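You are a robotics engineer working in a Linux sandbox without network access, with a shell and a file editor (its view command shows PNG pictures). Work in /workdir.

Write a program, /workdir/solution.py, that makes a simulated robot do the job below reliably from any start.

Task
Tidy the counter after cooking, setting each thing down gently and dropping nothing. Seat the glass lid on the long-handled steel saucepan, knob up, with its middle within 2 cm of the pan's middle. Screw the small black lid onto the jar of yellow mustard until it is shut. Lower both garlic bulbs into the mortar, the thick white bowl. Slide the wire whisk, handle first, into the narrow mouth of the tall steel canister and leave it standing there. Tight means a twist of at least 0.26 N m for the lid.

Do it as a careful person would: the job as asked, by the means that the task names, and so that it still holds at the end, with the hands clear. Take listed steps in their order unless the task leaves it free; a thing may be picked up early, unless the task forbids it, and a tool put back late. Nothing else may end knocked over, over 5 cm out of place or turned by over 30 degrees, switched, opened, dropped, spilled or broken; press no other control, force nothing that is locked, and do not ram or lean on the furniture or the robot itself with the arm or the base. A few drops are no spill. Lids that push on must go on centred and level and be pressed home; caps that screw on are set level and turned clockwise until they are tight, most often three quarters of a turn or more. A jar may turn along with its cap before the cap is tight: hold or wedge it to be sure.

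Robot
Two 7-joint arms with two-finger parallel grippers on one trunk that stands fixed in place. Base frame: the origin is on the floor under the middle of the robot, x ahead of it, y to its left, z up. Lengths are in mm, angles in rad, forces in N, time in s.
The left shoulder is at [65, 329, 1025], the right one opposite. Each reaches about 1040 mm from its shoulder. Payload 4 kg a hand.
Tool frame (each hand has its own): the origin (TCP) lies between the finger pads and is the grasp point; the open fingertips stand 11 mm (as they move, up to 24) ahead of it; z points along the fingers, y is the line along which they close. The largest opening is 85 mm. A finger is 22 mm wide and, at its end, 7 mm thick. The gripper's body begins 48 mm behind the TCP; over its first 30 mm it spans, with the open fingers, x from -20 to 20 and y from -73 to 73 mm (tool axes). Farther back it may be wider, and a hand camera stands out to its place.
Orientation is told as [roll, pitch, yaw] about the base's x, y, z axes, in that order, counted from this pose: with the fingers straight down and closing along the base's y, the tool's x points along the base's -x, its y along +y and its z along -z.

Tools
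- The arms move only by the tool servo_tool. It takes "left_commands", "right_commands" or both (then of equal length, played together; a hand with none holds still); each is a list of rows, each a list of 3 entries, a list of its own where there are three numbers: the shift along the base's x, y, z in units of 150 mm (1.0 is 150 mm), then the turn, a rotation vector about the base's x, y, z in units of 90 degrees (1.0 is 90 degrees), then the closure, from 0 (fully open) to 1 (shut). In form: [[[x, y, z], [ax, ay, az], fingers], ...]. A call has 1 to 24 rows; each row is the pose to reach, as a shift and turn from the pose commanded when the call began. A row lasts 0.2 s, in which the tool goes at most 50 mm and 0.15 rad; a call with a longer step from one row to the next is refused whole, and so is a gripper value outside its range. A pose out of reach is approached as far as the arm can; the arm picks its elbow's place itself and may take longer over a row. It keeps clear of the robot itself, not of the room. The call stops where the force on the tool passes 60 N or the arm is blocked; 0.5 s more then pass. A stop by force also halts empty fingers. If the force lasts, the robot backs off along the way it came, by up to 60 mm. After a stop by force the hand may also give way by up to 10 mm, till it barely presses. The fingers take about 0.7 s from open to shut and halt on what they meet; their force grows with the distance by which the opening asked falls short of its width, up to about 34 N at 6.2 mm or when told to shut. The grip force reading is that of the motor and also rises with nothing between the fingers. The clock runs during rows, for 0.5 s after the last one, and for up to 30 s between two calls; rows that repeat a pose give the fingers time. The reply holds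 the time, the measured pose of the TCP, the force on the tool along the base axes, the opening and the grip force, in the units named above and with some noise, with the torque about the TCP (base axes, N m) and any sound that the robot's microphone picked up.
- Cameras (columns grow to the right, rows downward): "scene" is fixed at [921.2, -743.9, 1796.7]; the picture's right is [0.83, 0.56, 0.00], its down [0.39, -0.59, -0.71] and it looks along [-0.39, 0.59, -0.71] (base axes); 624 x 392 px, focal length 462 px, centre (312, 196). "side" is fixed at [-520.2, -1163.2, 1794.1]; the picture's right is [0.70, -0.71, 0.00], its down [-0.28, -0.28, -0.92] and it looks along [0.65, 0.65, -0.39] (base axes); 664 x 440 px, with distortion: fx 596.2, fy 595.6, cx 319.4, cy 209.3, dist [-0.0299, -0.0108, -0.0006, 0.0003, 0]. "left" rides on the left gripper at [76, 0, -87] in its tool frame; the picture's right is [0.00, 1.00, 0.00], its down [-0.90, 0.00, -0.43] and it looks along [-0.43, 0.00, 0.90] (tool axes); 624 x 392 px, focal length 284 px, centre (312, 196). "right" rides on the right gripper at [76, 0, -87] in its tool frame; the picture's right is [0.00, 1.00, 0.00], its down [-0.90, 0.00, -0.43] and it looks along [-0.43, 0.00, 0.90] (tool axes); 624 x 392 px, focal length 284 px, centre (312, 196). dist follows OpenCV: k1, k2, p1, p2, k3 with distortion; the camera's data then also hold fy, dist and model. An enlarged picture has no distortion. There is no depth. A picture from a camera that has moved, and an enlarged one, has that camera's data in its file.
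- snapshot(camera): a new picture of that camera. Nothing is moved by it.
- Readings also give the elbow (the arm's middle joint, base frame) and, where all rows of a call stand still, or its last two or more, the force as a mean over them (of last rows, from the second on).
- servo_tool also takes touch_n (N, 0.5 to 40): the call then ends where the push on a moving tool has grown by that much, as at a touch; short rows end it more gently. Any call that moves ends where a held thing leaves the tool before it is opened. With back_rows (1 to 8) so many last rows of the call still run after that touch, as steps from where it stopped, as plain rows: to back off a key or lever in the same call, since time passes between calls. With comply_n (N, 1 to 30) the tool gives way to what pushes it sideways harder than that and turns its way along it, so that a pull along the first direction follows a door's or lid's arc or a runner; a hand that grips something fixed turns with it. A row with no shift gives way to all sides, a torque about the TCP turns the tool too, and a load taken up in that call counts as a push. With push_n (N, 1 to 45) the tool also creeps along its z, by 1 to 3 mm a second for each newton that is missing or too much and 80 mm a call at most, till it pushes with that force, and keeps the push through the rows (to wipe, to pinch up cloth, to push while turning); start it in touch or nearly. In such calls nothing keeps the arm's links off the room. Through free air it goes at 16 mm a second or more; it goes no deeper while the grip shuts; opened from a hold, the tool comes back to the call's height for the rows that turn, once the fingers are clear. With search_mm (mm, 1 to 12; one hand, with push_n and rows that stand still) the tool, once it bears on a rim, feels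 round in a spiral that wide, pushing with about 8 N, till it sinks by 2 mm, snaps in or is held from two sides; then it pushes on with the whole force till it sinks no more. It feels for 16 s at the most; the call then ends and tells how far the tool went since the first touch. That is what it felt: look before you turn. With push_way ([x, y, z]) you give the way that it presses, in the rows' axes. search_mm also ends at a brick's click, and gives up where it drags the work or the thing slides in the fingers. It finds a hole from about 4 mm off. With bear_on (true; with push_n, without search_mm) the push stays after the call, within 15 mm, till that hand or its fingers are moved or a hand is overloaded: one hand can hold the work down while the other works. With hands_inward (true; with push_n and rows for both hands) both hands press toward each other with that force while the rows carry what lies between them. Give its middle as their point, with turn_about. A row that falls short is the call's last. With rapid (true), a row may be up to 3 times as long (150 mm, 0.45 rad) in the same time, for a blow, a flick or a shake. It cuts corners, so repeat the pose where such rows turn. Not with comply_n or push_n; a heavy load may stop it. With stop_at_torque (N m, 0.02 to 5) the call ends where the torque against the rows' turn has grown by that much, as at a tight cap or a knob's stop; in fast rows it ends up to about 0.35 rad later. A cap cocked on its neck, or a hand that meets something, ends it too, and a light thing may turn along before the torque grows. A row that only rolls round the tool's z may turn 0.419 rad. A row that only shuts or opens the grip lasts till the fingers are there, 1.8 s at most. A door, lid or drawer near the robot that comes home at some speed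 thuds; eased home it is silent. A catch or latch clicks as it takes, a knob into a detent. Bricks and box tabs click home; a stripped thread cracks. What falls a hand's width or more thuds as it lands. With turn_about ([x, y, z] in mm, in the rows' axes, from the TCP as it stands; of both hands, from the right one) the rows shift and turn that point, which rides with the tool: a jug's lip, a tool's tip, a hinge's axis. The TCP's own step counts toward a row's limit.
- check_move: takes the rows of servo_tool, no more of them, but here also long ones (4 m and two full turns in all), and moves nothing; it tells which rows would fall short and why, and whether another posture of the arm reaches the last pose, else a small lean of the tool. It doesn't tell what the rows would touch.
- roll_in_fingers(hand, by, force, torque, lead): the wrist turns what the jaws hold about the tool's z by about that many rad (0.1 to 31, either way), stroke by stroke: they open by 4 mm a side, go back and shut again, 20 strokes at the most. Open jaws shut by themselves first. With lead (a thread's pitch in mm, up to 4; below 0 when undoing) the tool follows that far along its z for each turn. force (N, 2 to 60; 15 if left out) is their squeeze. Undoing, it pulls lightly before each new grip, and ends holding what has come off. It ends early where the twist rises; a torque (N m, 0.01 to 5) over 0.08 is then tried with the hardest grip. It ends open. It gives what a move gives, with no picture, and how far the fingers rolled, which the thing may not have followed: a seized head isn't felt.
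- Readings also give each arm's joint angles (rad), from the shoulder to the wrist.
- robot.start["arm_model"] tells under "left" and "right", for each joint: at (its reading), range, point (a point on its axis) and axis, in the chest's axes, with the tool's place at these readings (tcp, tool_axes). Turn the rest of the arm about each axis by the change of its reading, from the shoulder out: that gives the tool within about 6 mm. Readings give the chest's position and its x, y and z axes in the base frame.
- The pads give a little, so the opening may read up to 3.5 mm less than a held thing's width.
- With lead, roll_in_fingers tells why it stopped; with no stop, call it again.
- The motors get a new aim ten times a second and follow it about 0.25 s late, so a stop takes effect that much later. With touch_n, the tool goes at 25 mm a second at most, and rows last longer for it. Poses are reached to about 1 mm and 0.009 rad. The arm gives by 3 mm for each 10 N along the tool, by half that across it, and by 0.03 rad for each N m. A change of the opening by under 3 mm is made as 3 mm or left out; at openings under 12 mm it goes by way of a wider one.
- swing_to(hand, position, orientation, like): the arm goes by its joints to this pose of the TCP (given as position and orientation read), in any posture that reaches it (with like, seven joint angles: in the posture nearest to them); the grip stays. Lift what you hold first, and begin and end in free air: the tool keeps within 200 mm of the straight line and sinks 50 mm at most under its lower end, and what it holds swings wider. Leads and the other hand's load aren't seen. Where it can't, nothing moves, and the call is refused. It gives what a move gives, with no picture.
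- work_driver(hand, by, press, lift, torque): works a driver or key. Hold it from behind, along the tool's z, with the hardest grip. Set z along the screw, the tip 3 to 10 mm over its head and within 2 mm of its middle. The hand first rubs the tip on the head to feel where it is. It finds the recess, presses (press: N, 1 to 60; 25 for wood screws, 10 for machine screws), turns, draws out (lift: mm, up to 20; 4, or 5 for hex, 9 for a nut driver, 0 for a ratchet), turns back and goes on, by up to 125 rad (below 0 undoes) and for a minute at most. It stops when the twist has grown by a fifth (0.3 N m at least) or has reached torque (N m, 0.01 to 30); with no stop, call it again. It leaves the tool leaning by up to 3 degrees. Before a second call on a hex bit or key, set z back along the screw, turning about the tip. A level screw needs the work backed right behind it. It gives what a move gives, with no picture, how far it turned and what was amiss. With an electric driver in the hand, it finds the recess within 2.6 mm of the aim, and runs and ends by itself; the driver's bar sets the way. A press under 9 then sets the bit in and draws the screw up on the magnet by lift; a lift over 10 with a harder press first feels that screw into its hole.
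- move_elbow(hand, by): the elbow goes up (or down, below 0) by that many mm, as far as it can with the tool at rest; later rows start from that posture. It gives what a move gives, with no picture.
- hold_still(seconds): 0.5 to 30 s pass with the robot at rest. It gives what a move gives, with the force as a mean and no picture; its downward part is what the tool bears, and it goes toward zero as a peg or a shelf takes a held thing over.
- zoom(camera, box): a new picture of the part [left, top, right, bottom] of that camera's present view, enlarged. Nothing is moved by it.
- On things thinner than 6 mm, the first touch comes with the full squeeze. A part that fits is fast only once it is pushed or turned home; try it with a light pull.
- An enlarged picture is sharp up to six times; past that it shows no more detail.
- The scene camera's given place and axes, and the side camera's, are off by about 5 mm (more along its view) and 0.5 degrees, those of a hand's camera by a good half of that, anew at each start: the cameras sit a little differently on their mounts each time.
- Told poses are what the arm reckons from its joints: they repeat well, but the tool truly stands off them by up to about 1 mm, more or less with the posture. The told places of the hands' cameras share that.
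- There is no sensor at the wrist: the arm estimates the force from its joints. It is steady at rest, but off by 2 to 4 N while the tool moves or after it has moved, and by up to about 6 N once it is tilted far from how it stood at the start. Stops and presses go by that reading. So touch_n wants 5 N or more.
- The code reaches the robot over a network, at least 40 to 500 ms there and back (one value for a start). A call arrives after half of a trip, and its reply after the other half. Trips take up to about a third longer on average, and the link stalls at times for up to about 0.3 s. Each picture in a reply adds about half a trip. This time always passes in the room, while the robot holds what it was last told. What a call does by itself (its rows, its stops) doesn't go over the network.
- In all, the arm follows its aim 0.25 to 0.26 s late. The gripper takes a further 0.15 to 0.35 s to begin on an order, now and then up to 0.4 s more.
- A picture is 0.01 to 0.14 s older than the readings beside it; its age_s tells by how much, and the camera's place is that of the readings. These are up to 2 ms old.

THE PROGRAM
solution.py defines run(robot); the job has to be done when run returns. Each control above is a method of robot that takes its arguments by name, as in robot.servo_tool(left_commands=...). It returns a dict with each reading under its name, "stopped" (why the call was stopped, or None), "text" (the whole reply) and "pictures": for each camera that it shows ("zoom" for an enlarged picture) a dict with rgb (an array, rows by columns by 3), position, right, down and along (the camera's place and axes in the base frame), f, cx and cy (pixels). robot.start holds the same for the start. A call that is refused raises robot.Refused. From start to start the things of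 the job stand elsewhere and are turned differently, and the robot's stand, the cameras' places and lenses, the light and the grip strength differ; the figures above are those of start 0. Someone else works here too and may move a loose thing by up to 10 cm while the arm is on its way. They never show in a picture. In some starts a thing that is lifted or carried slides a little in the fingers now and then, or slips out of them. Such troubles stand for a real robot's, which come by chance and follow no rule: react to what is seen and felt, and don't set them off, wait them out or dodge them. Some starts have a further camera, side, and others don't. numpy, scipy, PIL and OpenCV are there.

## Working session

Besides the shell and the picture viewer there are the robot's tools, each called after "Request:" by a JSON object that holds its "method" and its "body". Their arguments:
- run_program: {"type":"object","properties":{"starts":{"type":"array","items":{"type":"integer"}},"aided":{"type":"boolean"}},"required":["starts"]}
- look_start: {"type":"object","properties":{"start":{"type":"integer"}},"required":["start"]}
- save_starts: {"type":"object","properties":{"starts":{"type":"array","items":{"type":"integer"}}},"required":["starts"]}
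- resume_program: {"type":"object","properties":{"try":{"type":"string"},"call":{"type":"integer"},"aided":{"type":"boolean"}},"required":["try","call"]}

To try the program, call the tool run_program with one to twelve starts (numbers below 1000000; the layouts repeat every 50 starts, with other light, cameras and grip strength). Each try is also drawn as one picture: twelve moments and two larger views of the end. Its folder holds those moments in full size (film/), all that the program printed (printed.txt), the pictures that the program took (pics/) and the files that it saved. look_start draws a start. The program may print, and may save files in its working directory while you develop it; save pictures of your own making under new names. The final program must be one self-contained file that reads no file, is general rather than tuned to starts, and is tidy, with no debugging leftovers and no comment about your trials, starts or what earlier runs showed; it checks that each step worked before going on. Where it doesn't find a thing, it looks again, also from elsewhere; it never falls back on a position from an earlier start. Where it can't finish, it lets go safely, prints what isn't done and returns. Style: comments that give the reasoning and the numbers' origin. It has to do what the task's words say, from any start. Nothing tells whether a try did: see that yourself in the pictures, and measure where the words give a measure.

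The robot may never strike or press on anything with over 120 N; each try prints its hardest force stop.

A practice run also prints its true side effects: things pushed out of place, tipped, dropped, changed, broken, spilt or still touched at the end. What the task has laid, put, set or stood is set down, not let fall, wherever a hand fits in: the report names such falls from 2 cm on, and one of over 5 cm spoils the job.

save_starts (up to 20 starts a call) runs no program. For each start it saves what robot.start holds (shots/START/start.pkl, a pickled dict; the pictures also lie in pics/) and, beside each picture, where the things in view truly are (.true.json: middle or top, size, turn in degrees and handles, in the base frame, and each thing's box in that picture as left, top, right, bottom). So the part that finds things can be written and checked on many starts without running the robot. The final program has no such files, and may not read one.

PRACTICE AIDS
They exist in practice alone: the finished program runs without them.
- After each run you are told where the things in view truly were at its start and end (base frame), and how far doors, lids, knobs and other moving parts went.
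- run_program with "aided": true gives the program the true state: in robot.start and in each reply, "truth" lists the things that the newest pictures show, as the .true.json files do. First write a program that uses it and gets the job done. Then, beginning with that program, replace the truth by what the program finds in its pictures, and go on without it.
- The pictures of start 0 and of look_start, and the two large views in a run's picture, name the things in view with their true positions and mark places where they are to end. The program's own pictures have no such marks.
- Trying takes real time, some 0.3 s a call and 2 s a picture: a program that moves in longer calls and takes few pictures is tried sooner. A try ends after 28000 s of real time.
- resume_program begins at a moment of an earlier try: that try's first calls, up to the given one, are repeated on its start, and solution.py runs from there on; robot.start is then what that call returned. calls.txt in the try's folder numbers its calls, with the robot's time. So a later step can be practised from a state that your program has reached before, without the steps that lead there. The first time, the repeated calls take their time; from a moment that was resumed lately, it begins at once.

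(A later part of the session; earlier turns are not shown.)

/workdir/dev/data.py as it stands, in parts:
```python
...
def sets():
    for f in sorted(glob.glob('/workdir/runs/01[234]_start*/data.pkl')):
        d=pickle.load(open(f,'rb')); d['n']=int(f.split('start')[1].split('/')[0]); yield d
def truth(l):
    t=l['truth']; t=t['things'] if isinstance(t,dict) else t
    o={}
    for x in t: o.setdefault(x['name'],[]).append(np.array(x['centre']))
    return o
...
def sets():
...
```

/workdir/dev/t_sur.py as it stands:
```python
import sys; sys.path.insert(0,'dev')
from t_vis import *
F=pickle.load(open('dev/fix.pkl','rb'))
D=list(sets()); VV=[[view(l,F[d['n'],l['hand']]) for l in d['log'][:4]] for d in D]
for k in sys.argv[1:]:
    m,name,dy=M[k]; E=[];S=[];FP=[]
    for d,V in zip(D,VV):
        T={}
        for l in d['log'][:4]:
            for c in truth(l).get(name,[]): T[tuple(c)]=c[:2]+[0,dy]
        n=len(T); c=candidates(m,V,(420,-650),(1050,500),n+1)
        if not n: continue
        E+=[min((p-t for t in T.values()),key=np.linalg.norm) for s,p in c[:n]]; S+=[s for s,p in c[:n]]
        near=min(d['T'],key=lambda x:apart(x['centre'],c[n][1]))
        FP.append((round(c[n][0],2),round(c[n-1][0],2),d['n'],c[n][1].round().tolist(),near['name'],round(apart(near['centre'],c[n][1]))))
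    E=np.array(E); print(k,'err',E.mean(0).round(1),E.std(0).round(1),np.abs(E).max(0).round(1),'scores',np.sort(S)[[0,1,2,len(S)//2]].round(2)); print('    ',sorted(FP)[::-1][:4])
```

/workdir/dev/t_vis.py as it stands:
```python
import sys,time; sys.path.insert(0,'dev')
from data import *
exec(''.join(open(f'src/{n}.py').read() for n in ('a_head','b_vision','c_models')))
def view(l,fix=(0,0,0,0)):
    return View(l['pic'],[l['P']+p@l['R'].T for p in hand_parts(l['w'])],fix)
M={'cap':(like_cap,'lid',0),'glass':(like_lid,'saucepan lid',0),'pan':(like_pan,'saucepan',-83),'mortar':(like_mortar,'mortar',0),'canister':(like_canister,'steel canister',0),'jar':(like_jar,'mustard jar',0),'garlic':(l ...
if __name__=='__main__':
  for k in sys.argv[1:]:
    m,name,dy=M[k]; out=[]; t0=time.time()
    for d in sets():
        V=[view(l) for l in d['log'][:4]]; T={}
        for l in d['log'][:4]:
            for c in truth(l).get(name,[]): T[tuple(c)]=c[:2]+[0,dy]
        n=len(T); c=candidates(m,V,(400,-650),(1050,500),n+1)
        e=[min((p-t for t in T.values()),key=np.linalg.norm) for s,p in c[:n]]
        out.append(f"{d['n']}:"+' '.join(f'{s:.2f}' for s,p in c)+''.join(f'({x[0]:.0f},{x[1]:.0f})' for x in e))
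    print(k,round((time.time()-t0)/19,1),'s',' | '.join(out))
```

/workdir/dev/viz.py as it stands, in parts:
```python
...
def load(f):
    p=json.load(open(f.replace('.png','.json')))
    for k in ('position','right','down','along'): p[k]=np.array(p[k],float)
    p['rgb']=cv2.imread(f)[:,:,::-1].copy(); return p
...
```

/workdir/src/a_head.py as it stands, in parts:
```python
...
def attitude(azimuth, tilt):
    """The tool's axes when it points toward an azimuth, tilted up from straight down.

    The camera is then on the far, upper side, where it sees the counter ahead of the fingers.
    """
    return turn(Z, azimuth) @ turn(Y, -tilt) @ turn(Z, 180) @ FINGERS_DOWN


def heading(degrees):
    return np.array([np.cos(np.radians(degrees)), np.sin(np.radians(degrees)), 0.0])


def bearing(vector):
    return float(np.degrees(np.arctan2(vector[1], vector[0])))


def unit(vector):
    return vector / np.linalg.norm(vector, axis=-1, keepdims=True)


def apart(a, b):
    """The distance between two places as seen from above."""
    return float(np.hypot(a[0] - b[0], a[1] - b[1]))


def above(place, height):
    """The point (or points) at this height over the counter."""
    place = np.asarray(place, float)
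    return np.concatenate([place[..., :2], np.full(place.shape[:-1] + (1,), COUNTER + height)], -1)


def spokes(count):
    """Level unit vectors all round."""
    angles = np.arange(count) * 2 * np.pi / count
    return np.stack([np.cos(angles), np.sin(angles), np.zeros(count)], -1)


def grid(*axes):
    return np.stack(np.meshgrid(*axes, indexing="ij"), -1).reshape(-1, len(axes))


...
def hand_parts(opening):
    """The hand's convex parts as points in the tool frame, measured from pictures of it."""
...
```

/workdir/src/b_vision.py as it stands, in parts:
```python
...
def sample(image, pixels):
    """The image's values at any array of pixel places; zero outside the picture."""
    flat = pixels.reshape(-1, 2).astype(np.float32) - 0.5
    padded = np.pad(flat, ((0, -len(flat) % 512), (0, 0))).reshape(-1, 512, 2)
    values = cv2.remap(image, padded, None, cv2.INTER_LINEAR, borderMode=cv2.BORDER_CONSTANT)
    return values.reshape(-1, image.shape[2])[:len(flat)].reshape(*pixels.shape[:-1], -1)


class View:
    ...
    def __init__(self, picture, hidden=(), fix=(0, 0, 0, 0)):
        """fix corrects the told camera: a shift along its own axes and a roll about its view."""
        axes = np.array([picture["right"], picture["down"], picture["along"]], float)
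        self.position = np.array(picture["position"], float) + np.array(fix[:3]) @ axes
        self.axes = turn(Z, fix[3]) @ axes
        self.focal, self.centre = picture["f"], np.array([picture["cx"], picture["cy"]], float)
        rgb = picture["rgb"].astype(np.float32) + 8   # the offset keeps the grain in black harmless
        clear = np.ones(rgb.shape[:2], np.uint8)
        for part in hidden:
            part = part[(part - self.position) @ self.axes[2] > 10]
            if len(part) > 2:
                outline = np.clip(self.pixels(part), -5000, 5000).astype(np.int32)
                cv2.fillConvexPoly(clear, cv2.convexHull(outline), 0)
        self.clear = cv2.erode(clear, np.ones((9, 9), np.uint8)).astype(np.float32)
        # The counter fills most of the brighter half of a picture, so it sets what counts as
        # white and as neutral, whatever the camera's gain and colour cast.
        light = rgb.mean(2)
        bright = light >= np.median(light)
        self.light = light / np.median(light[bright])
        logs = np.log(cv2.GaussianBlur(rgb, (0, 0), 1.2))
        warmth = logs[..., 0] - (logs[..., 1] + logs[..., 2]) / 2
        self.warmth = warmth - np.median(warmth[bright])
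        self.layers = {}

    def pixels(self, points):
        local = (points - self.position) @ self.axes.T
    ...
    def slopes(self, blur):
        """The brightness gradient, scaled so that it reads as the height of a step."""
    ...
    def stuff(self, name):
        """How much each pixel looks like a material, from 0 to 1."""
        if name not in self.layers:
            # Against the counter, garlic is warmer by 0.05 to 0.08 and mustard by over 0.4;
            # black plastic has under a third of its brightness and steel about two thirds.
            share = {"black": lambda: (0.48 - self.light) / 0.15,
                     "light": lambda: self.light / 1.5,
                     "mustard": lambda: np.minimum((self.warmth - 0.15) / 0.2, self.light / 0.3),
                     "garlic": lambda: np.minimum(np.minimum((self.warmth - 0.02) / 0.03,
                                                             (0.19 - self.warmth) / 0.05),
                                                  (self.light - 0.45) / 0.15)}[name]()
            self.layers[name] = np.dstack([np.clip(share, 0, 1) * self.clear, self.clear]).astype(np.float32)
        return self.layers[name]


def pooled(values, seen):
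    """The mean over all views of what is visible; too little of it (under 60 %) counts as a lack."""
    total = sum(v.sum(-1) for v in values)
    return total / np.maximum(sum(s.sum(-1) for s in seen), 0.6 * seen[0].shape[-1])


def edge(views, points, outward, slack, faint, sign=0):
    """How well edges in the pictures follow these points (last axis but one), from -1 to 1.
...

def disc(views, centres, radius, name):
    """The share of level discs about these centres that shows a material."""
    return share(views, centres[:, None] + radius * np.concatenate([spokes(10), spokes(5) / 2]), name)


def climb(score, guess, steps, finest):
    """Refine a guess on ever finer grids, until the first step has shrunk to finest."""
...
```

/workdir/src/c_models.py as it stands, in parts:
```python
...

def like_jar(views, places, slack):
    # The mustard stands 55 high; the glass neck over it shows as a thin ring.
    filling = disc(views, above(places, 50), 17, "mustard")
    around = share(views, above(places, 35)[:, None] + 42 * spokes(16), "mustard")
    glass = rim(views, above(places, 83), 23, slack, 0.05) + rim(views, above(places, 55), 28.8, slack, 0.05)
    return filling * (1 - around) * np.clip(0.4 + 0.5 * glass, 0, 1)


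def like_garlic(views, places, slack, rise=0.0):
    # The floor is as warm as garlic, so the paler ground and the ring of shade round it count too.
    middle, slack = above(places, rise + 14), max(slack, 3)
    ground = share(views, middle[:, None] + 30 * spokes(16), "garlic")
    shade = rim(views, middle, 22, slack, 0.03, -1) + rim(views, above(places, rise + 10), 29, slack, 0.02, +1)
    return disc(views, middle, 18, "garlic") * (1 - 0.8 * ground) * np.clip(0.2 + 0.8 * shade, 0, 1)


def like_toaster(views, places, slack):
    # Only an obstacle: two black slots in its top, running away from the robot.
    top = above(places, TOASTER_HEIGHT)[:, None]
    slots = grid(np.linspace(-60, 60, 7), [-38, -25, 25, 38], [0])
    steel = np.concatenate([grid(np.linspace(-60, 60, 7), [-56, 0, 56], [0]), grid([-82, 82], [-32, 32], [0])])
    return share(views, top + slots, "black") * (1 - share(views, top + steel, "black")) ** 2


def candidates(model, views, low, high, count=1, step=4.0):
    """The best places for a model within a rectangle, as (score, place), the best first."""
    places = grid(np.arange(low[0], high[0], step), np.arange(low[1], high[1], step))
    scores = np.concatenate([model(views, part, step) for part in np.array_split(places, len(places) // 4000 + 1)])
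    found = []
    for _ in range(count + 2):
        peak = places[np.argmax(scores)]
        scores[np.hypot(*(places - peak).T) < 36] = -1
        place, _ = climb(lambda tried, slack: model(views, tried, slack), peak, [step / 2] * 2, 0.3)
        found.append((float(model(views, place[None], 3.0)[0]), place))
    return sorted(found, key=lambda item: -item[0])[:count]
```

View /tmp/m1.png

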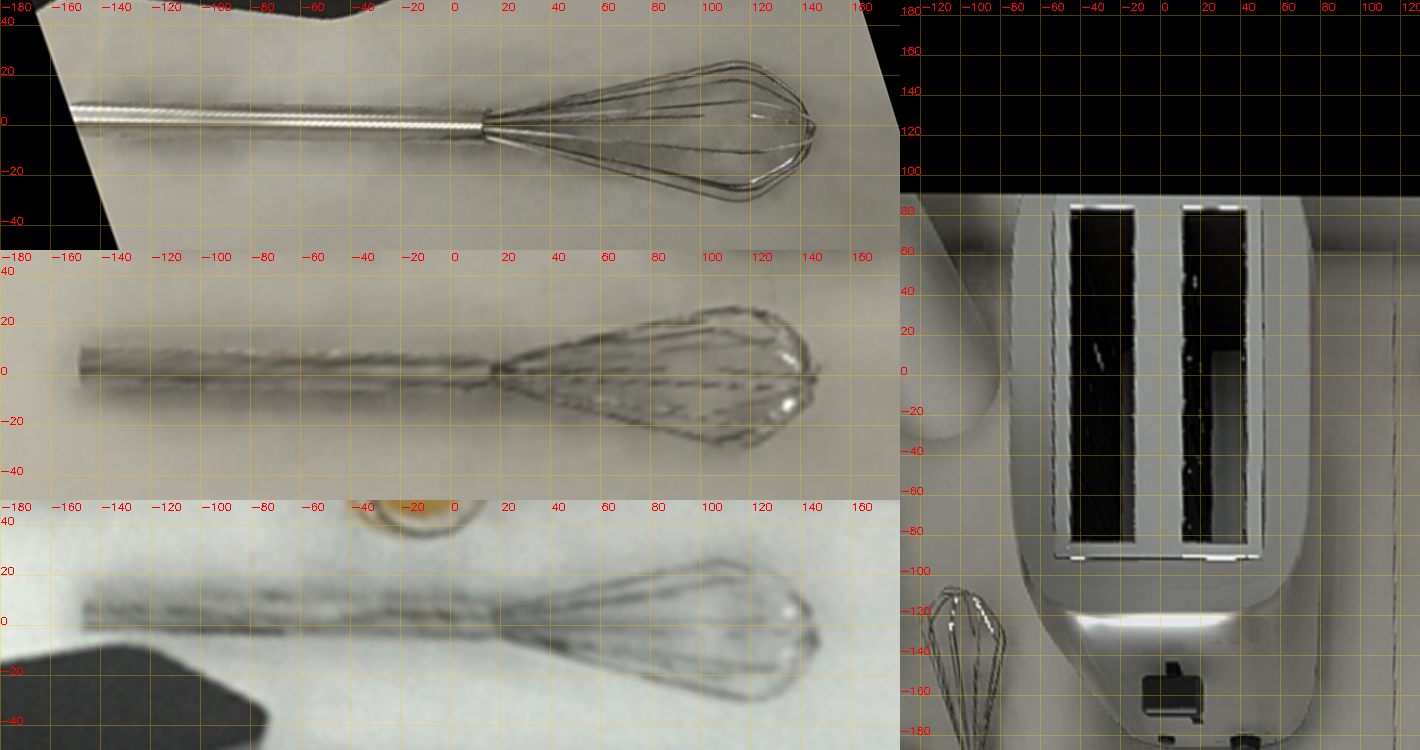

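```bash
cd /workdir; python - <<'E'
s=open('src/c_models.py').read()
a=s.index('def like_jar'); b=s.index('def candidates')
s=s[:a]+'''def like_jar(views, places, slack):
    # The mustard stands 55 high; the glass neck over it shows as a thin ring.
    filling = disc(views, above(places, 50), 17, "mustard")
    around = share(views, above(places, 35)[:, None] + 42 * spokes(16), "mustard")
    glass = rim(views, above(places, 83), 23, slack, 0.05) + rim(views, above(places, 55), 28.8, slack, 0.05)
    return filling * (1 - around) * (0.4 + 0.35 * glass)


def like_garlic(views, places, slack, rise=0.0):
    # The floor is as warm as garlic, so the paler ground and the ring of shade round it count too.
    middle, slack = above(places, rise + 14), max(slack, 3)
    ground = share(views, middle[:, None] + 28 * spokes(16), "garlic")
    shade = rim(views, middle, 22, slack, 0.03, -1) + rim(views, above(places, rise + 10), 28, slack, 0.02, +1)
    return disc(views, middle, 19, "garlic") * (1 - 0.8 * ground) * np.maximum(0.2 + 0.65 * shade, 0)


def like_toaster(views, places, slack):
    # Only an obstacle: two black slots in its top, 166 by 32, running away from the robot.
    top = above(places, TOASTER_HEIGHT)[:, None]
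    slots = grid(np.linspace(-76, 76, 7), [-38, -18, 18, 38], [0])
    steel = np.concatenate([grid(np.linspace(-76, 76, 5), [-56, 0, 56], [0]),
                            grid([-102, -94, 94], [-36, -20, 20, 36], [0])])
    return share(views, top + slots, "black") * (1 - share(views, top + steel, "black")) ** 2


def like_whisk(views, butts, ways, slack):
    """Scores whisks that run from these butts along these unit vectors."""
    # The wires' outline: distance from the butt, half width.
    profile = np.array([[172, 5.5], [187, 9.5], [202, 13.5], [217, 17.5], [232, 21.5], [247, 25.3],
                        [262, 27.5], [274, 24.5], [285, 16], [291, 7]])
    slope = np.gradient(profile, axis=0)
    slope /= np.linalg.norm(slope, axis=1, keepdims=True)
    stations = np.linspace(8, HANDLE_LENGTH - 8, 8)
    handle, wires = [], []
    for view in views:
        side = unit(np.cross(ways, butts + 150 * ways - view.position))[:, None]
        side = np.concatenate([side, -side], 1)[:, :, None]
        butt, way = butts[:, None, None], ways[:, None, None]

        def match(points, outward, faint, sign):
            outward = np.broadcast_to(outward, points.shape)
            shape = len(butts), -1, 3
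            return edges(view, points.reshape(shape), outward.reshape(shape), slack, faint, sign)

        handle.append(match(butt + stations[:, None] * way + 6.5 * side, side, 0.03, 0))
        wires.append(match(butt + profile[:, :1] * way + (profile[:, 1:] + 0.4 * slack + 0.5) * side,
                           slope[:, :1] * side - slope[:, 1:] * way, 0.02, +1))
    return np.sqrt(np.maximum(pooled(handle), 0)) * pooled(wires)


def lying(poses):
    """Butts and ways of whisks that lie on the counter, from rows of middle x, y and heading.

    The heading is in units of 0.4 degrees, which move the ends by 1 mm. The whisk rests on its
    butt and its wires, so it rises by 4 degrees.
    """
    angle = np.radians(0.4 * poses[:, 2])
    ways = unit(np.stack([np.cos(angle), np.sin(angle), np.full(len(poses), 0.075)], -1))
    return above(poses, 19) - WHISK_LENGTH / 2 * ways, ways


def whisk_candidates(views, low, high, count=1):
    """The best lying whisks with the handle in a rectangle, as (score, butt, way), the best first."""
    # First the handle alone, which with its shade is a dark bar on the counter.
    middle, span = (np.add(low, high)) / 2, np.linalg.norm(np.subtract(high, low)) / 2
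    bars = []
    for angle in range(0, 180, 5):
        along, across = heading(angle), heading(angle + 90)
        places = middle + grid(np.arange(-span, span, 36), np.arange(-span, span, 5)) @ [along[:2], across[:2]]
        places = places[((places > low) & (places < high)).all(1)]
        line = above(places, 12)[:, None] + np.linspace(-50, 50, 4)[:, None] * along
        left, centre, right = [share(views, line + offset * across, "light") for offset in (24, 0, -24)]
        darker = np.minimum(left, right) - centre - np.abs(left - right) / 2
        bars += [(min(darker[i], 0.12), places[i], angle) for i in np.argsort(-darker)[:6]]
    # Then the whole of it, from either end of each bar.
    poses = np.array([[*(place + shift * heading(angle + back)[:2]), (angle + back) / 0.4]
                      for _, place, angle in bars for back in (0, 180) for shift in range(30, 110, 10)])

    def score(tried, slack):
        return like_whisk(views, *lying(tried), max(slack, 2))

    scores, found = score(poses, 7), []
    for _ in range(count + 4):
        peak = poses[np.argmax(scores)]
        scores[(np.hypot(*(poses - peak)[:, :2].T) < 25) & (np.abs(poses[:, 2] - peak[2]) < 30)] = -1
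        pose, value = climb(score, climb(score, peak, [4] * 3, 4)[0], [4] * 3, 0.5)
        found.append((value, *[part[0] for part in lying(pose[None])]))
    return sorted(found, key=lambda item: -item[0])[:count]


def front_edge(views):
    """Where the counter begins (x): the wooden floor shows before it, with the colour of garlic."""
    xs = np.arange(300, 650, 3.0)
    line = above(grid(xs, np.linspace(-400, 300, 30)), 0).reshape(len(xs), -1, 3)
    floor = [share(views, line + offset * X, "garlic") for offset in (-18, -8, 8, 18)]
    return float(xs[np.argmax(floor[0] + floor[1] - floor[2] - floor[3])])


'''+s[b:]
open('src/c_models.py','w').write(s)
s=open('src/b_vision.py').read()
a=s.index('def pooled'); b=s.index('def disc')
s=s[:a]+'''def pooled(readings):
    """The mean of (values, seen) over all views; a view of under 60 % of the points counts less."""
    total = sum(values.sum(-1) for values, _ in readings)
    return total / np.maximum(sum(seen.sum(-1) for _, seen in readings), 0.6 * readings[0][1].shape[-1])


def edges(view, points, outward, slack, faint, sign):
    """How well an edge runs through each point, from -1 to 1, and whether the point is in sight.

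    outward is the outline's normal at each point, slack the misfit (mm) to be forgiven and faint
    the step in brightness that counts as half an edge. With sign +1 the outer side must be the
    brighter, with -1 the darker; with 0 either will do.
    """
    pixels = view.pixels(points)
    normal = unit(view.pixels(points + 0.5 * outward) - pixels + 1e-6)
    distance = np.linalg.norm(points.reshape(-1, 3)[::97].mean(0) - view.position)
    found = sample(view.slopes(0.5 * slack * view.focal / distance), pixels)
    across = (found[..., :2] * normal).sum(-1)
    power = (found[..., :2] ** 2).sum(-1)
    if sign:
        value = sign * across / np.sqrt(power + 3 * faint ** 2)
    else:
        value = (2 * across ** 2 - power) / (power + faint ** 2)
    return value * found[..., 2], found[..., 2]


def share(views, points, name):
    """The share of these points (last axis but one) that show a material."""
    found = [sample(view.stuff(name), view.pixels(points)) for view in views]
    return pooled([(values[..., 0], values[..., 1]) for values in found])


def rim(views, centres, radius, slack, faint, sign=0):
    """How well level circles about these centres match edges in the pictures."""
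    outward = spokes(48 if radius > 40 else 24)
    return pooled([edges(view, centres[:, None] + radius * outward, outward, slack, faint, sign) for view in views])


'''+s[b:]
s=s.replace('''        self.warmth = warmth - np.median(warmth[bright])
''','''        self.warmth = warmth - np.median(warmth[bright])
        yellow = logs[..., 1] - logs[..., 2]
        self.yellow = yellow - np.median(yellow[bright])
''').replace('''np.minimum((self.warmth - 0.15) / 0.2, self.light / 0.3),''','''(np.minimum(self.warmth, self.yellow) - 0.15) / 0.2,''')
open('src/b_vision.py','w').write(s)
E
cat > dev/t_wh.py <<'E'
import sys; sys.path.insert(0,'dev')
from t_vis import *
F=pickle.load(open('dev/fix.pkl','rb'))
for d in sets():
    V=[view(l,F[d['n'],l['hand']]) for l in d['log'][:5]]; t0=time.time(); e=front_edge(V[:4])
    c=truth(d['log'][3])['whisk'][0]; r=whisk_candidates(V[:4],(e,-550),(1000,450),5); t=time.time()-t0
    def f(x): return f"{x[0]:.2f} {(x[1]+147*x[2]-c)[:2].round(1)} {bearing(x[2]):.1f}"
    other=[x for x in r if apart(x[1]+147*x[2],c)>40]
    p=np.r_[(r[0][1]+147*r[0][2])[:2],bearing(r[0][2])/.4]
    p,s=climb(lambda q,sl:like_whisk(V[4:],*lying(q),max(sl,1.5)),p,[3]*3,.4)
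    print(d['n'],e-c[0],f(r[0]),'|',f(other[0]) if other else '','| close',f((s,*[x[0] for x in lying(p[None])])),round(t,1))
E
python dev/t_wh.py; python dev/t_cal.py; python dev/t_sur.py jar garlic toaster
```

```text
51 -208.0 0.69 [-1.4  0.6] 2.0 | 0.36 [-49.8  -0.8] 2.4 | close 0.85 [-0.6 -0.1] 1.6 0.7
52 -197.0 0.71 [1.7 0.7] 2.4 | 0.39 [-49.3  -1.3] -0.2 | close 0.90 [2.1 0.7] 1.2 0.7
53 -200.0 0.81 [0.  0.5] 1.6 | 0.41 [-48.1  -2. ] 0.6 | close 0.92 [0.  0.9] 1.4 0.7
54 -197.0 0.61 [1.7 0.7] 2.0 | 0.41 [-171.9  335.2] -76.2 | close 0.86 [-0.5  1.5] 0.6 0.7
55 -195.0 0.62 [-197.3  385.6] -103.0 | 0.62 [-197.3  385.6] -103.0 | close 0.00 [-208.5  374.3] -107.5 0.7
56 -208.0 0.68 [-0.6 -1. ] 2.2 | 0.37 [170.4 -96.3] -176.2 | close 0.87 [0.1 0.1] 1.6 0.6
57 -208.0 0.79 [ 1.6 -1.9] 1.4 | 0.37 [-41.4  -3.1] 0.4 | close 0.87 [ 0.9 -0.7] 1.7 0.7
58 -208.0 0.72 [ 2.1 -0.4] 1.6 | 0.40 [-49.4  -2.9] 0.4 | close 0.85 [-0.5  2.6] 0.6 0.7
59 -201.0 0.83 [-0.4  1.1] 1.4 | 0.62 [-199.5  388.8] -101.0 | close 0.89 [0.8 0.4] 1.2 0.7
60 -205.0 0.69 [1.3 2.8] 1.6 | 0.35 [199.8 -92.7] 0.4 | close 0.81 [0.9 1.3] 0.4 0.6
61 -200.0 0.67 [ 1.  -1.5] 2.0 | 0.36 [-46.6   3. ] -2.4 | close 0.85 [0.3 1.9] 0.6 0.7
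62 -197.0 0.58 [4.7 0.2] 2.2 | 0.50 [-194.3  452.8] 109.0 | close 0.87 [ 1.  -0.9] 1.6 0.7
63 -198.0 0.54 [ 0.9 -1.6] 2.0 | 0.41 [-63.7  -9.4] 7.2 | close 0.88 [ 0.9 -0.5] 1.7 0.8
64 -203.0 0.84 [-0.6 -1.1] 2.0 | 0.43 [-68.2   0.1] 2.4 | close 0.90 [-2.1  1.9] 1.6 0.8
65 -200.0 0.80 [-0.1 -1. ] 1.6 | 0.45 [-47.5  -9. ] 6.6 | close 0.85 [0.7 0.5] 1.6 0.7
66 -195.0 0.72 [ 4.1 -0.9] 2.4 | 0.52 [-192.6  407.6] -106.0 | close 0.88 [0.7 1.3] 1.5 0.7
67 -205.0 0.63 [ 1.3 -2.7] 1.8 | 0.34 [-49.7 -16.2] 6.2 | close 0.82 [ 1.3 -1.2] 1.7 0.6
68 -192.0 0.64 [3.3 0.8] 1.4 | 0.56 [-196.6  423.1] -102.8 | close 0.95 [1.4 0.8] 1.6 0.7
69 -198.0 0.51 [0.9 1.4] 2.2 | 0.48 [-196.3  411.5] -104.4 | close 0.89 [0.1 0.6] 1.3 0.7
[-0.24720395  0.30148026  0.57894737 -0.00493421] [1.9176609  1.83782497 3.05297539 0.18183271]
garlic mean [-0.28  0.1 ] sd [0.97 0.84] max [2.1 2.1] score 0.84 1.12 second 1.22
mortar mean [0.52 0.16] sd [1.07 1.12] max [3.1 3. ] score 0.79 0.86 second 0.57
canister mean [-0.25 -0.02] sd [0.58 0.59] max [1.7 1.2] score 0.92 0.94 second 0.55
glass mean [-0.29  0.17] sd [0.51 0.49] max [1.8 1.2] score 0.88 0.93 second 0.13
pan mean [0.08 0.11] sd [1.22 0.82] max [3.3 1.8] score 0.75 0.78 second 0.28
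cap mean [-0.22  0.26] sd [0.74 0.47] max [1.9 1.1] score 0.79 0.82 second 0.51
jar mean [-0.12 -0.04] sd [0.89 0.67] max [2.2 1.3] score 0.9 0.99 second 0.14
repeat [0.04333655 0.05392079 0.07867277 0.05740844] [0.125    0.21875  0.3125   0.234375]
jar err [0.3 0.1] [1.2 1.1] [2.  2.5] scores [0.6  0.66 0.68 0.7 ]
     [(0.21, 0.69, 53, [617.0, 86.0], 'mustard jar', 29), (0.21, 0.68, 54, [648.0, 44.0], 'mustard jar', 24), (0.19, 0.77, 64, [640.0, -484.0], 'sponge', 86), (0.19, 0.74, 68, [604.0, -435.0], 'sponge', 85)]
garlic err [-1.9  0.2] [1.5 1.3] [4.8 2.5] scores [0.49 0.54 0.57 0.77]
     [(0.49, 0.63, 59, [424.0, -200.0], 'steel canister', 151), (0.4, 0.72, 68, [428.0, -118.0], 'garlic bulb', 94), (0.38, 0.6, 69, [424.0, 86.0], 'lid', 80), (0.37, 0.72, 64, [496.0, 407.0], 'saucepan lid', 166)]
toaster err [2. 1.] [4.1 2. ] [7.  3.5] scores [0.93 0.95 0.95 0.96]
     [(0.74, 0.96, 53, [837.0, -308.0], 'toaster lever', 6), (0.7, 0.96, 62, [834.0, -310.0], 'toaster lever', 3), (0.69, 1.0, 59, [782.0, -262.0], 'toaster lever', 3), (0.67, 0.95, 52, [839.0, -357.0], 'toaster lever', 9)]
```

```bash
cd /workdir; cat dev/e5.py | head -50; grep -n "^right" runs/00[5-8]_start0/printed.txt | cut -c1-60,170-330 | head -14; python - <<'E'
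exec(open('src/a_head.py').read())
from scipy.spatial import cKDTree
for tilt in (68,72,75,78):
  o=[]
  for h,ahead in ((42,8),(47,8),(47,12),(52,12)):
    R=attitude(0,tilt); A=np.concatenate(hand_parts(59))@R.T+above([0,0],h)-ahead*R[:,2]; T=cKDTree(A)
    d=[T.query(np.concatenate(hand_parts(w))@attitude(a,0).T+[0,0,1012])[0].min() for a in range(-45,46,5) for w in (51,75)]
    o.append(f'h{h} a{ahead}: gap {min(d):.1f} low {A[:,2].min()-915:.0f}')
  print(tilt,o)
E
```

```text
def run(robot):
    b=B(robot)
    for h,sg in (('left',1),('right',-1)):
        b.swing(h,[420,sg*330,1200],pose(0,20),[0,-0.1,0,1.57,0,1.3,0])
    h='right'
    def tr(name,cam='right'):
        t=robot.snapshot(camera=cam)['truth']; t=t['things'] if isinstance(t,dict) else t
        print('   ',[(x['name'],x['centre'],x['yaw'],x['tilt'],x['foot_top_z']) for x in t if x['name'] in name])
    for c,u in (([735,-89,934],28),([612,-89,934],28)):
        R=pose(20,33); z=R[:,2]; g=np.array(c)-14*z
        b.move(h,g+[-40,0,150],R,g=0.15); b.move(h,g-40*z,R); b.move(h,g,R,step=15); b.grip(h,1); tr(['garlic bulb'])
        b.move(h,g+[0,0,120],R)
        m=np.array([860,-37,915.])+u*np.array([np.cos(.35),np.sin(.35),0])
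        b.move(h,m+[0,0,125]-14*z,R); tr(['garlic bulb'])
        b.move(h,m+[0,0,85]-14*z,R)
        b.move(h,m+[0,0,30]-14*z,R,step=4,touch_n=5); tr(['garlic bulb','mortar'])
        b.grip(h,1-(b.last['right_gripper_width']+8)/85); tr(['garlic bulb','mortar'])
        b.move(h,b.P(h)+[-30,-10,100],R); tr(['garlic bulb','mortar'])
    a=np.radians(2.7); d=np.array([np.cos(a),np.sin(a),0]); c=np.array([698,-173,0])+d*(212-147)+[0,0,936]
    R=pose(2.7,10); z=R[:,2]; g=c-10*z
    b.move(h,g-90*z+[-20,0,0],R,g=0.2); tr(['whisk']); b.move(h,g,R,step=15); b.grip(h,1); tr(['whisk'])
    b.move(h,g+[0,0,30],R,step=10); tr(['whisk'])
    b.move(h,g+[-100,0,200],R,step=20); tr(['whisk']);robot.snapshot(camera='scene')
runs/005_start0/printed.txt:2:right t 17.8 want [ 420 -330 11 q [0.017, -0.136, 0.017, 1.553, 0.002, 1.374, 0.005] el [3.2, -336.0, 1442.2]   []
runs/005_start0/printed.txt:43:right_position: [420.0, -329.
runs/005_start0/printed.txt:44:right_orientation: [0.002, 0.
runs/005_start0/printed.txt:45:right_wrist_force: [-0.9, -1.
runs/005_start0/printed.txt:46:right_torque: [0.2, -0.45, 0.
runs/005_start0/printed.txt:47:right_gripper_width: 85.2
runs/005_start0/printed.txt:48:right_grip_force: 0.0
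runs/005_start0/printed.txt:49:right_joint angles: [0.017, -
runs/005_start0/printed.txt:50:right_elbow: [3.1, -336.0, 14
runs/008_start0/printed.txt:3:right t 56.1 want [ 564.5   300.1 q [-1.618, -1.052, -1.405, 2.149, -2.393, 1.21, 1.639] el [67.1, 39.0, 1227.9]   []
runs/008_start0/printed.txt:4:right t 57.4 want [564.5  30.2 q [-1.703, -1.281, -1.623, 2.251, -2.723, 1.346, 1.737] el [100.9, 73.1, 1138.9]   []
runs/008_start0/printed.txt:6:right t 60.0 want [643.7  85.6q [-1.789, -1.37, -1.693, 1.934, -2.787, 1.138, 1.655] el [137.0, 75.9, 1102.2]   []
runs/008_start0/printed.txt:7:right t 61.8 want None at [643.37, -1.693, 1.936, -2.789, 1.145, 1.655] el [138.0, 75.9, 1102.0]   []
68 ['h42 a8: gap 4.0 low 23', 'h47 a8: gap 1.4 low 28', 'h47 a12: gap 2.5 low 30', 'h52 a12: gap 1.0 low 35']
72 ['h42 a8: gap 7.5 low 16', 'h47 a8: gap 3.3 low 21', 'h47 a12: gap 3.8 low 22', 'h52 a12: gap 0.9 low 27']
75 ['h42 a8: gap 10.3 low 10', 'h47 a8: gap 5.6 low 15', 'h47 a12: gap 6.1 low 16', 'h52 a12: gap 1.5 low 21']
78 ['h42 a8: gap 12.2 low 5', 'h47 a8: gap 7.6 low 10', 'h47 a12: gap 8.3 low 10', 'h52 a12: gap 3.8 low 15']
```

```bash
cd /workdir; ls; ls src dev runs; cat src/a_head.py; cat src/b_vision.py
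```

```text
dev
pics
runs
shots
solution.py
src
start0
dev:
base.py
baseq.py
chroma.py
data.py
e1.py
e2.py
e3.py
e4.py
e5.py
e6.py
e7.py
e8.py
fing.py
fix.pkl
kin.py
mont.py
prof.py
show.sh
t_cal.py
t_cal2.py
t_rz.py
t_sur.py
t_vis.py
t_wh.py
tab.py
viz.py

runs:
002_start0
003_start0
004_start0
005_start0
006_start0
007_start0
008_start0
009_start0
010_start0
011_start0
012_start51
012_start52
012_start53
012_start54
012_start55
012_start56
013_start57
013_start58
013_start59
013_start60
013_start61
013_start62
013_start63
014_start64
014_start65
014_start66
014_start67
014_start68
014_start69

src:
a_head.py
b_vision.py
c_models.py
d_calib.py
"""Tidy the counter: glass lid on the pan, cap on the jar, garlic in the mortar, whisk in the canister.

The things are found by matching their measured outlines to the pictures of the two hand cameras.
Each is looked at again just before the hand commits to it, and each step is checked afterwards.
Lengths are in mm and angles in degrees, unless a name or a comment says otherwise.
"""
import cv2
import numpy as np
from scipy.spatial.transform import Rotation

# Sizes, measured on the things themselves; heights count from the counter's top.
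COUNTER = 915.0
LID_RADIUS, KNOB_RADIUS, KNOB_HEIGHT = 90.0, 20.3, 52.0
PAN_RADIUS, PAN_HEIGHT = 89.0, 97.0
LID_RISE = 86.0                  # the seated glass lid lies this far above the counter
JAR_RADIUS, JAR_HEIGHT = 30.0, 86.0
CAP_RADIUS, CAP_HEIGHT = 25.5, 13.0
GARLIC_RADIUS, GARLIC_MIDDLE = 24.0, 19.0
MORTAR_RADIUS, MORTAR_HEIGHT, MORTAR_FLOOR = 70.0, 91.0, 28.0
CANISTER_RADIUS, CANISTER_HEIGHT, MOUTH_RADIUS = 29.0, 180.0, 20.4
WHISK_LENGTH, HANDLE_LENGTH, HANDLE_RADIUS = 294.0, 161.0, 9.0
TOASTER_HEIGHT = 190.0

X, Y, Z = np.eye(3)


# ---------------------------------------------------------------- geometry

def turn(axis, degrees):
    """The rotation matrix for a turn about a unit axis."""
    return Rotation.from_rotvec(np.radians(degrees) * np.asarray(axis, float)).as_matrix()


FINGERS_DOWN = np.diag([-1.0, 1.0, -1.0])  # the tool's axes at orientation [0, 0, 0]


def attitude(azimuth, tilt):
    """The tool's axes when it points toward an azimuth, tilted up from straight down.

    The camera is then on the far, upper side, where it sees the counter ahead of the fingers.
    """
    return turn(Z, azimuth) @ turn(Y, -tilt) @ turn(Z, 180) @ FINGERS_DOWN


def heading(degrees):
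    return np.array([np.cos(np.radians(degrees)), np.sin(np.radians(degrees)), 0.0])


def bearing(vector):
    return float(np.degrees(np.arctan2(vector[1], vector[0])))


def unit(vector):
    return vector / np.linalg.norm(vector, axis=-1, keepdims=True)


def apart(a, b):
    """The distance between two places as seen from above."""
    return float(np.hypot(a[0] - b[0], a[1] - b[1]))


def above(place, height):
    """The point (or points) at this height over the counter."""
    place = np.asarray(place, float)
    return np.concatenate([place[..., :2], np.full(place.shape[:-1] + (1,), COUNTER + height)], -1)


def spokes(count):
    """Level unit vectors all round."""
    angles = np.arange(count) * 2 * np.pi / count
    return np.stack([np.cos(angles), np.sin(angles), np.zeros(count)], -1)


def grid(*axes):
    return np.stack(np.meshgrid(*axes, indexing="ij"), -1).reshape(-1, len(axes))


def box_points(low, high, spacing=9.0):
    """Points on the faces of a box."""
    low, high = np.minimum(low, high), np.maximum(low, high)
    points = grid(*[np.linspace(a, b, int((b - a) / spacing) + 2) for a, b in zip(low, high)])
    return points[(np.isclose(points, low) | np.isclose(points, high)).any(1)]


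def tube_points(start, end, radius, spacing=20.0):
    """Points on the side of a cylinder."""
    along = unit(end - start)
    side = unit(np.cross(along, X if abs(along[0]) < 0.8 else Y))
    ring = radius * spokes(12)[:, :2] @ np.array([side, np.cross(along, side)])
    centres = np.linspace(start, end, int(np.linalg.norm(end - start) / spacing) + 2)
    return (centres[:, None] + ring).reshape(-1, 3)


def fingertip(opening):
    """How far the tips stand ahead of the TCP: they swing on 57 mm links, from 11 (open) to 25."""
    return np.sqrt(57.0 ** 2 - (opening / 2 - 4.9) ** 2) - 32.0


def hand_parts(opening):
    """The hand's convex parts as points in the tool frame, measured from pictures of it."""
    tip, half = fingertip(opening), opening / 2
    parts = [box_points([-20, -43, -105], [20, 43, -48]),        # palm
             box_points([65, -15, -117], [98, 15, -85]),         # camera
             box_points([35, -45, -173], [76, 45, -137]),        # the module behind the camera
             box_points([-58, -25, -122], [-38, 25, -85]),       # the box opposite the camera
             tube_points(-105 * Z, -165 * Z, 38), tube_points(-165 * Z, -310 * Z, 45)]
    rear = [np.interp(opening, [0, 51, 85], table) for table in ([57, 66, 68], [-70, -81, -92])]
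    for side in (np.array([1, 1, 1]), np.array([1, -1, 1])):
        parts.append(side * box_points([-11, half, tip - 37], [11, half + 7.5, tip]))      # pad
        parts.append(side * box_points([-8, half + 6, tip - 40], [8, half + 12.5, tip - 8]))
        outline = np.concatenate([np.linspace([half + 12.5, tip - 35], [half + 31, tip - 46], 4),
                                  np.linspace([half + 31, tip - 46], rear, 6)])
        knuckle = np.linspace([half + 7, tip - 38], [20, -62], 6)
        parts.append(side * np.array([[x, y, z] for reach, line in ((13.5, outline), (19.5, knuckle))
                                      for x in (-reach, 0, reach) for y, z in line]))
    return parts


# ---------------------------------------------------------------- pictures

def sample(image, pixels):
    """The image's values at any array of pixel places; zero outside the picture."""
    flat = pixels.reshape(-1, 2).astype(np.float32) - 0.5
    padded = np.pad(flat, ((0, -len(flat) % 512), (0, 0))).reshape(-1, 512, 2)
    values = cv2.remap(image, padded, None, cv2.INTER_LINEAR, borderMode=cv2.BORDER_CONSTANT)
    return values.reshape(-1, image.shape[2])[:len(flat)].reshape(*pixels.shape[:-1], -1)


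class View:
    """One picture, to be read at points of the room. What the robot itself hides is left out."""

    def __init__(self, picture, hidden=(), fix=(0, 0, 0, 0)):
        """fix corrects the told camera: a shift along its own axes and a roll about its view."""
        axes = np.array([picture["right"], picture["down"], picture["along"]], float)
        self.position = np.array(picture["position"], float) + np.array(fix[:3]) @ axes
        self.axes = turn(Z, fix[3]) @ axes
        self.focal, self.centre = picture["f"], np.array([picture["cx"], picture["cy"]], float)
        rgb = picture["rgb"].astype(np.float32) + 8   # the offset keeps the grain in black harmless
        clear = np.ones(rgb.shape[:2], np.uint8)
        for part in hidden:
            part = part[(part - self.position) @ self.axes[2] > 10]
            if len(part) > 2:
                outline = np.clip(self.pixels(part), -5000, 5000).astype(np.int32)
                cv2.fillConvexPoly(clear, cv2.convexHull(outline), 0)
        self.clear = cv2.erode(clear, np.ones((9, 9), np.uint8)).astype(np.float32)
        # The counter fills most of the brighter half of a picture, so it sets what counts as
        # white and as neutral, whatever the camera's gain and colour cast.
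        light = rgb.mean(2)
        bright = light >= np.median(light)
        self.light = light / np.median(light[bright])
        logs = np.log(cv2.GaussianBlur(rgb, (0, 0), 1.2))
        warmth = logs[..., 0] - (logs[..., 1] + logs[..., 2]) / 2
        self.warmth = warmth - np.median(warmth[bright])
        yellow = logs[..., 1] - logs[..., 2]
        self.yellow = yellow - np.median(yellow[bright])
        self.layers = {}

    def pixels(self, points):
        local = (points - self.position) @ self.axes.T
        return self.centre + self.focal * local[..., :2] / np.maximum(local[..., 2:], 1e-3)

    def slopes(self, blur):
        """The brightness gradient, scaled so that it reads as the height of a step."""
        blur = round(2 * max(1.0, blur)) / 2
        if blur not in self.layers:
            soft = cv2.GaussianBlur(self.light, (0, 0), blur)
            gain = 2.5 * np.hypot(blur, 0.8) / 8
            self.layers[blur] = np.dstack([gain * cv2.Sobel(soft, cv2.CV_32F, 1, 0),
                                           gain * cv2.Sobel(soft, cv2.CV_32F, 0, 1),
                                           self.clear]).astype(np.float32)
        return self.layers[blur]

    def stuff(self, name):
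        """How much each pixel looks like a material, from 0 to 1."""
        if name not in self.layers:
            # Against the counter, garlic is warmer by 0.05 to 0.08 and mustard by over 0.4;
            # black plastic has under a third of its brightness and steel about two thirds.
            share = {"black": lambda: (0.48 - self.light) / 0.15,
                     "light": lambda: self.light / 1.5,
                     "mustard": lambda: (np.minimum(self.warmth, self.yellow) - 0.15) / 0.2,
                     "garlic": lambda: np.minimum(np.minimum((self.warmth - 0.02) / 0.03,
                                                             (0.19 - self.warmth) / 0.05),
                                                  (self.light - 0.45) / 0.15)}[name]()
            self.layers[name] = np.dstack([np.clip(share, 0, 1) * self.clear, self.clear]).astype(np.float32)
        return self.layers[name]


def pooled(readings):
    """The mean of (values, seen) over all views; a view of under 60 % of the points counts less."""
    total = sum(values.sum(-1) for values, _ in readings)
    return total / np.maximum(sum(seen.sum(-1) for _, seen in readings), 0.6 * readings[0][1].shape[-1])


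def edges(view, points, outward, slack, faint, sign):
    """How well an edge runs through each point, from -1 to 1, and whether the point is in sight.

    outward is the outline's normal at each point, slack the misfit (mm) to be forgiven and faint
    the step in brightness that counts as half an edge. With sign +1 the outer side must be the
    brighter, with -1 the darker; with 0 either will do.
    """
    pixels = view.pixels(points)
    normal = unit(view.pixels(points + 0.5 * outward) - pixels + 1e-6)
    distance = np.linalg.norm(points.reshape(-1, 3)[::97].mean(0) - view.position)
    found = sample(view.slopes(0.5 * slack * view.focal / distance), pixels)
    across = (found[..., :2] * normal).sum(-1)
    power = (found[..., :2] ** 2).sum(-1)
    if sign:
        value = sign * across / np.sqrt(power + 3 * faint ** 2)
    else:
        value = (2 * across ** 2 - power) / (power + faint ** 2)
    return value * found[..., 2], found[..., 2]


def share(views, points, name):
    """The share of these points (last axis but one) that show a material."""
    found = [sample(view.stuff(name), view.pixels(points)) for view in views]
    return pooled([(values[..., 0], values[..., 1]) for values in found])


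def rim(views, centres, radius, slack, faint, sign=0):
    """How well level circles about these centres match edges in the pictures."""
    outward = spokes(48 if radius > 40 else 24)
    return pooled([edges(view, centres[:, None] + radius * outward, outward, slack, faint, sign) for view in views])


def disc(views, centres, radius, name):
    """The share of level discs about these centres that shows a material."""
    return share(views, centres[:, None] + radius * np.concatenate([spokes(10), spokes(5) / 2]), name)


def climb(score, guess, steps, finest):
    """Refine a guess on ever finer grids, until the first step has shrunk to finest."""
    guess, steps = np.array(guess, float), np.array(steps, float)
    offsets = grid(*[np.arange(-2, 3)] * len(guess))
    while True:
        tried = guess + offsets * steps
        scores = score(tried, steps[0])
        guess = tried[np.argmax(scores)]
        if steps[0] <= finest:
            return guess, float(scores.max())
        steps = steps / 2
```

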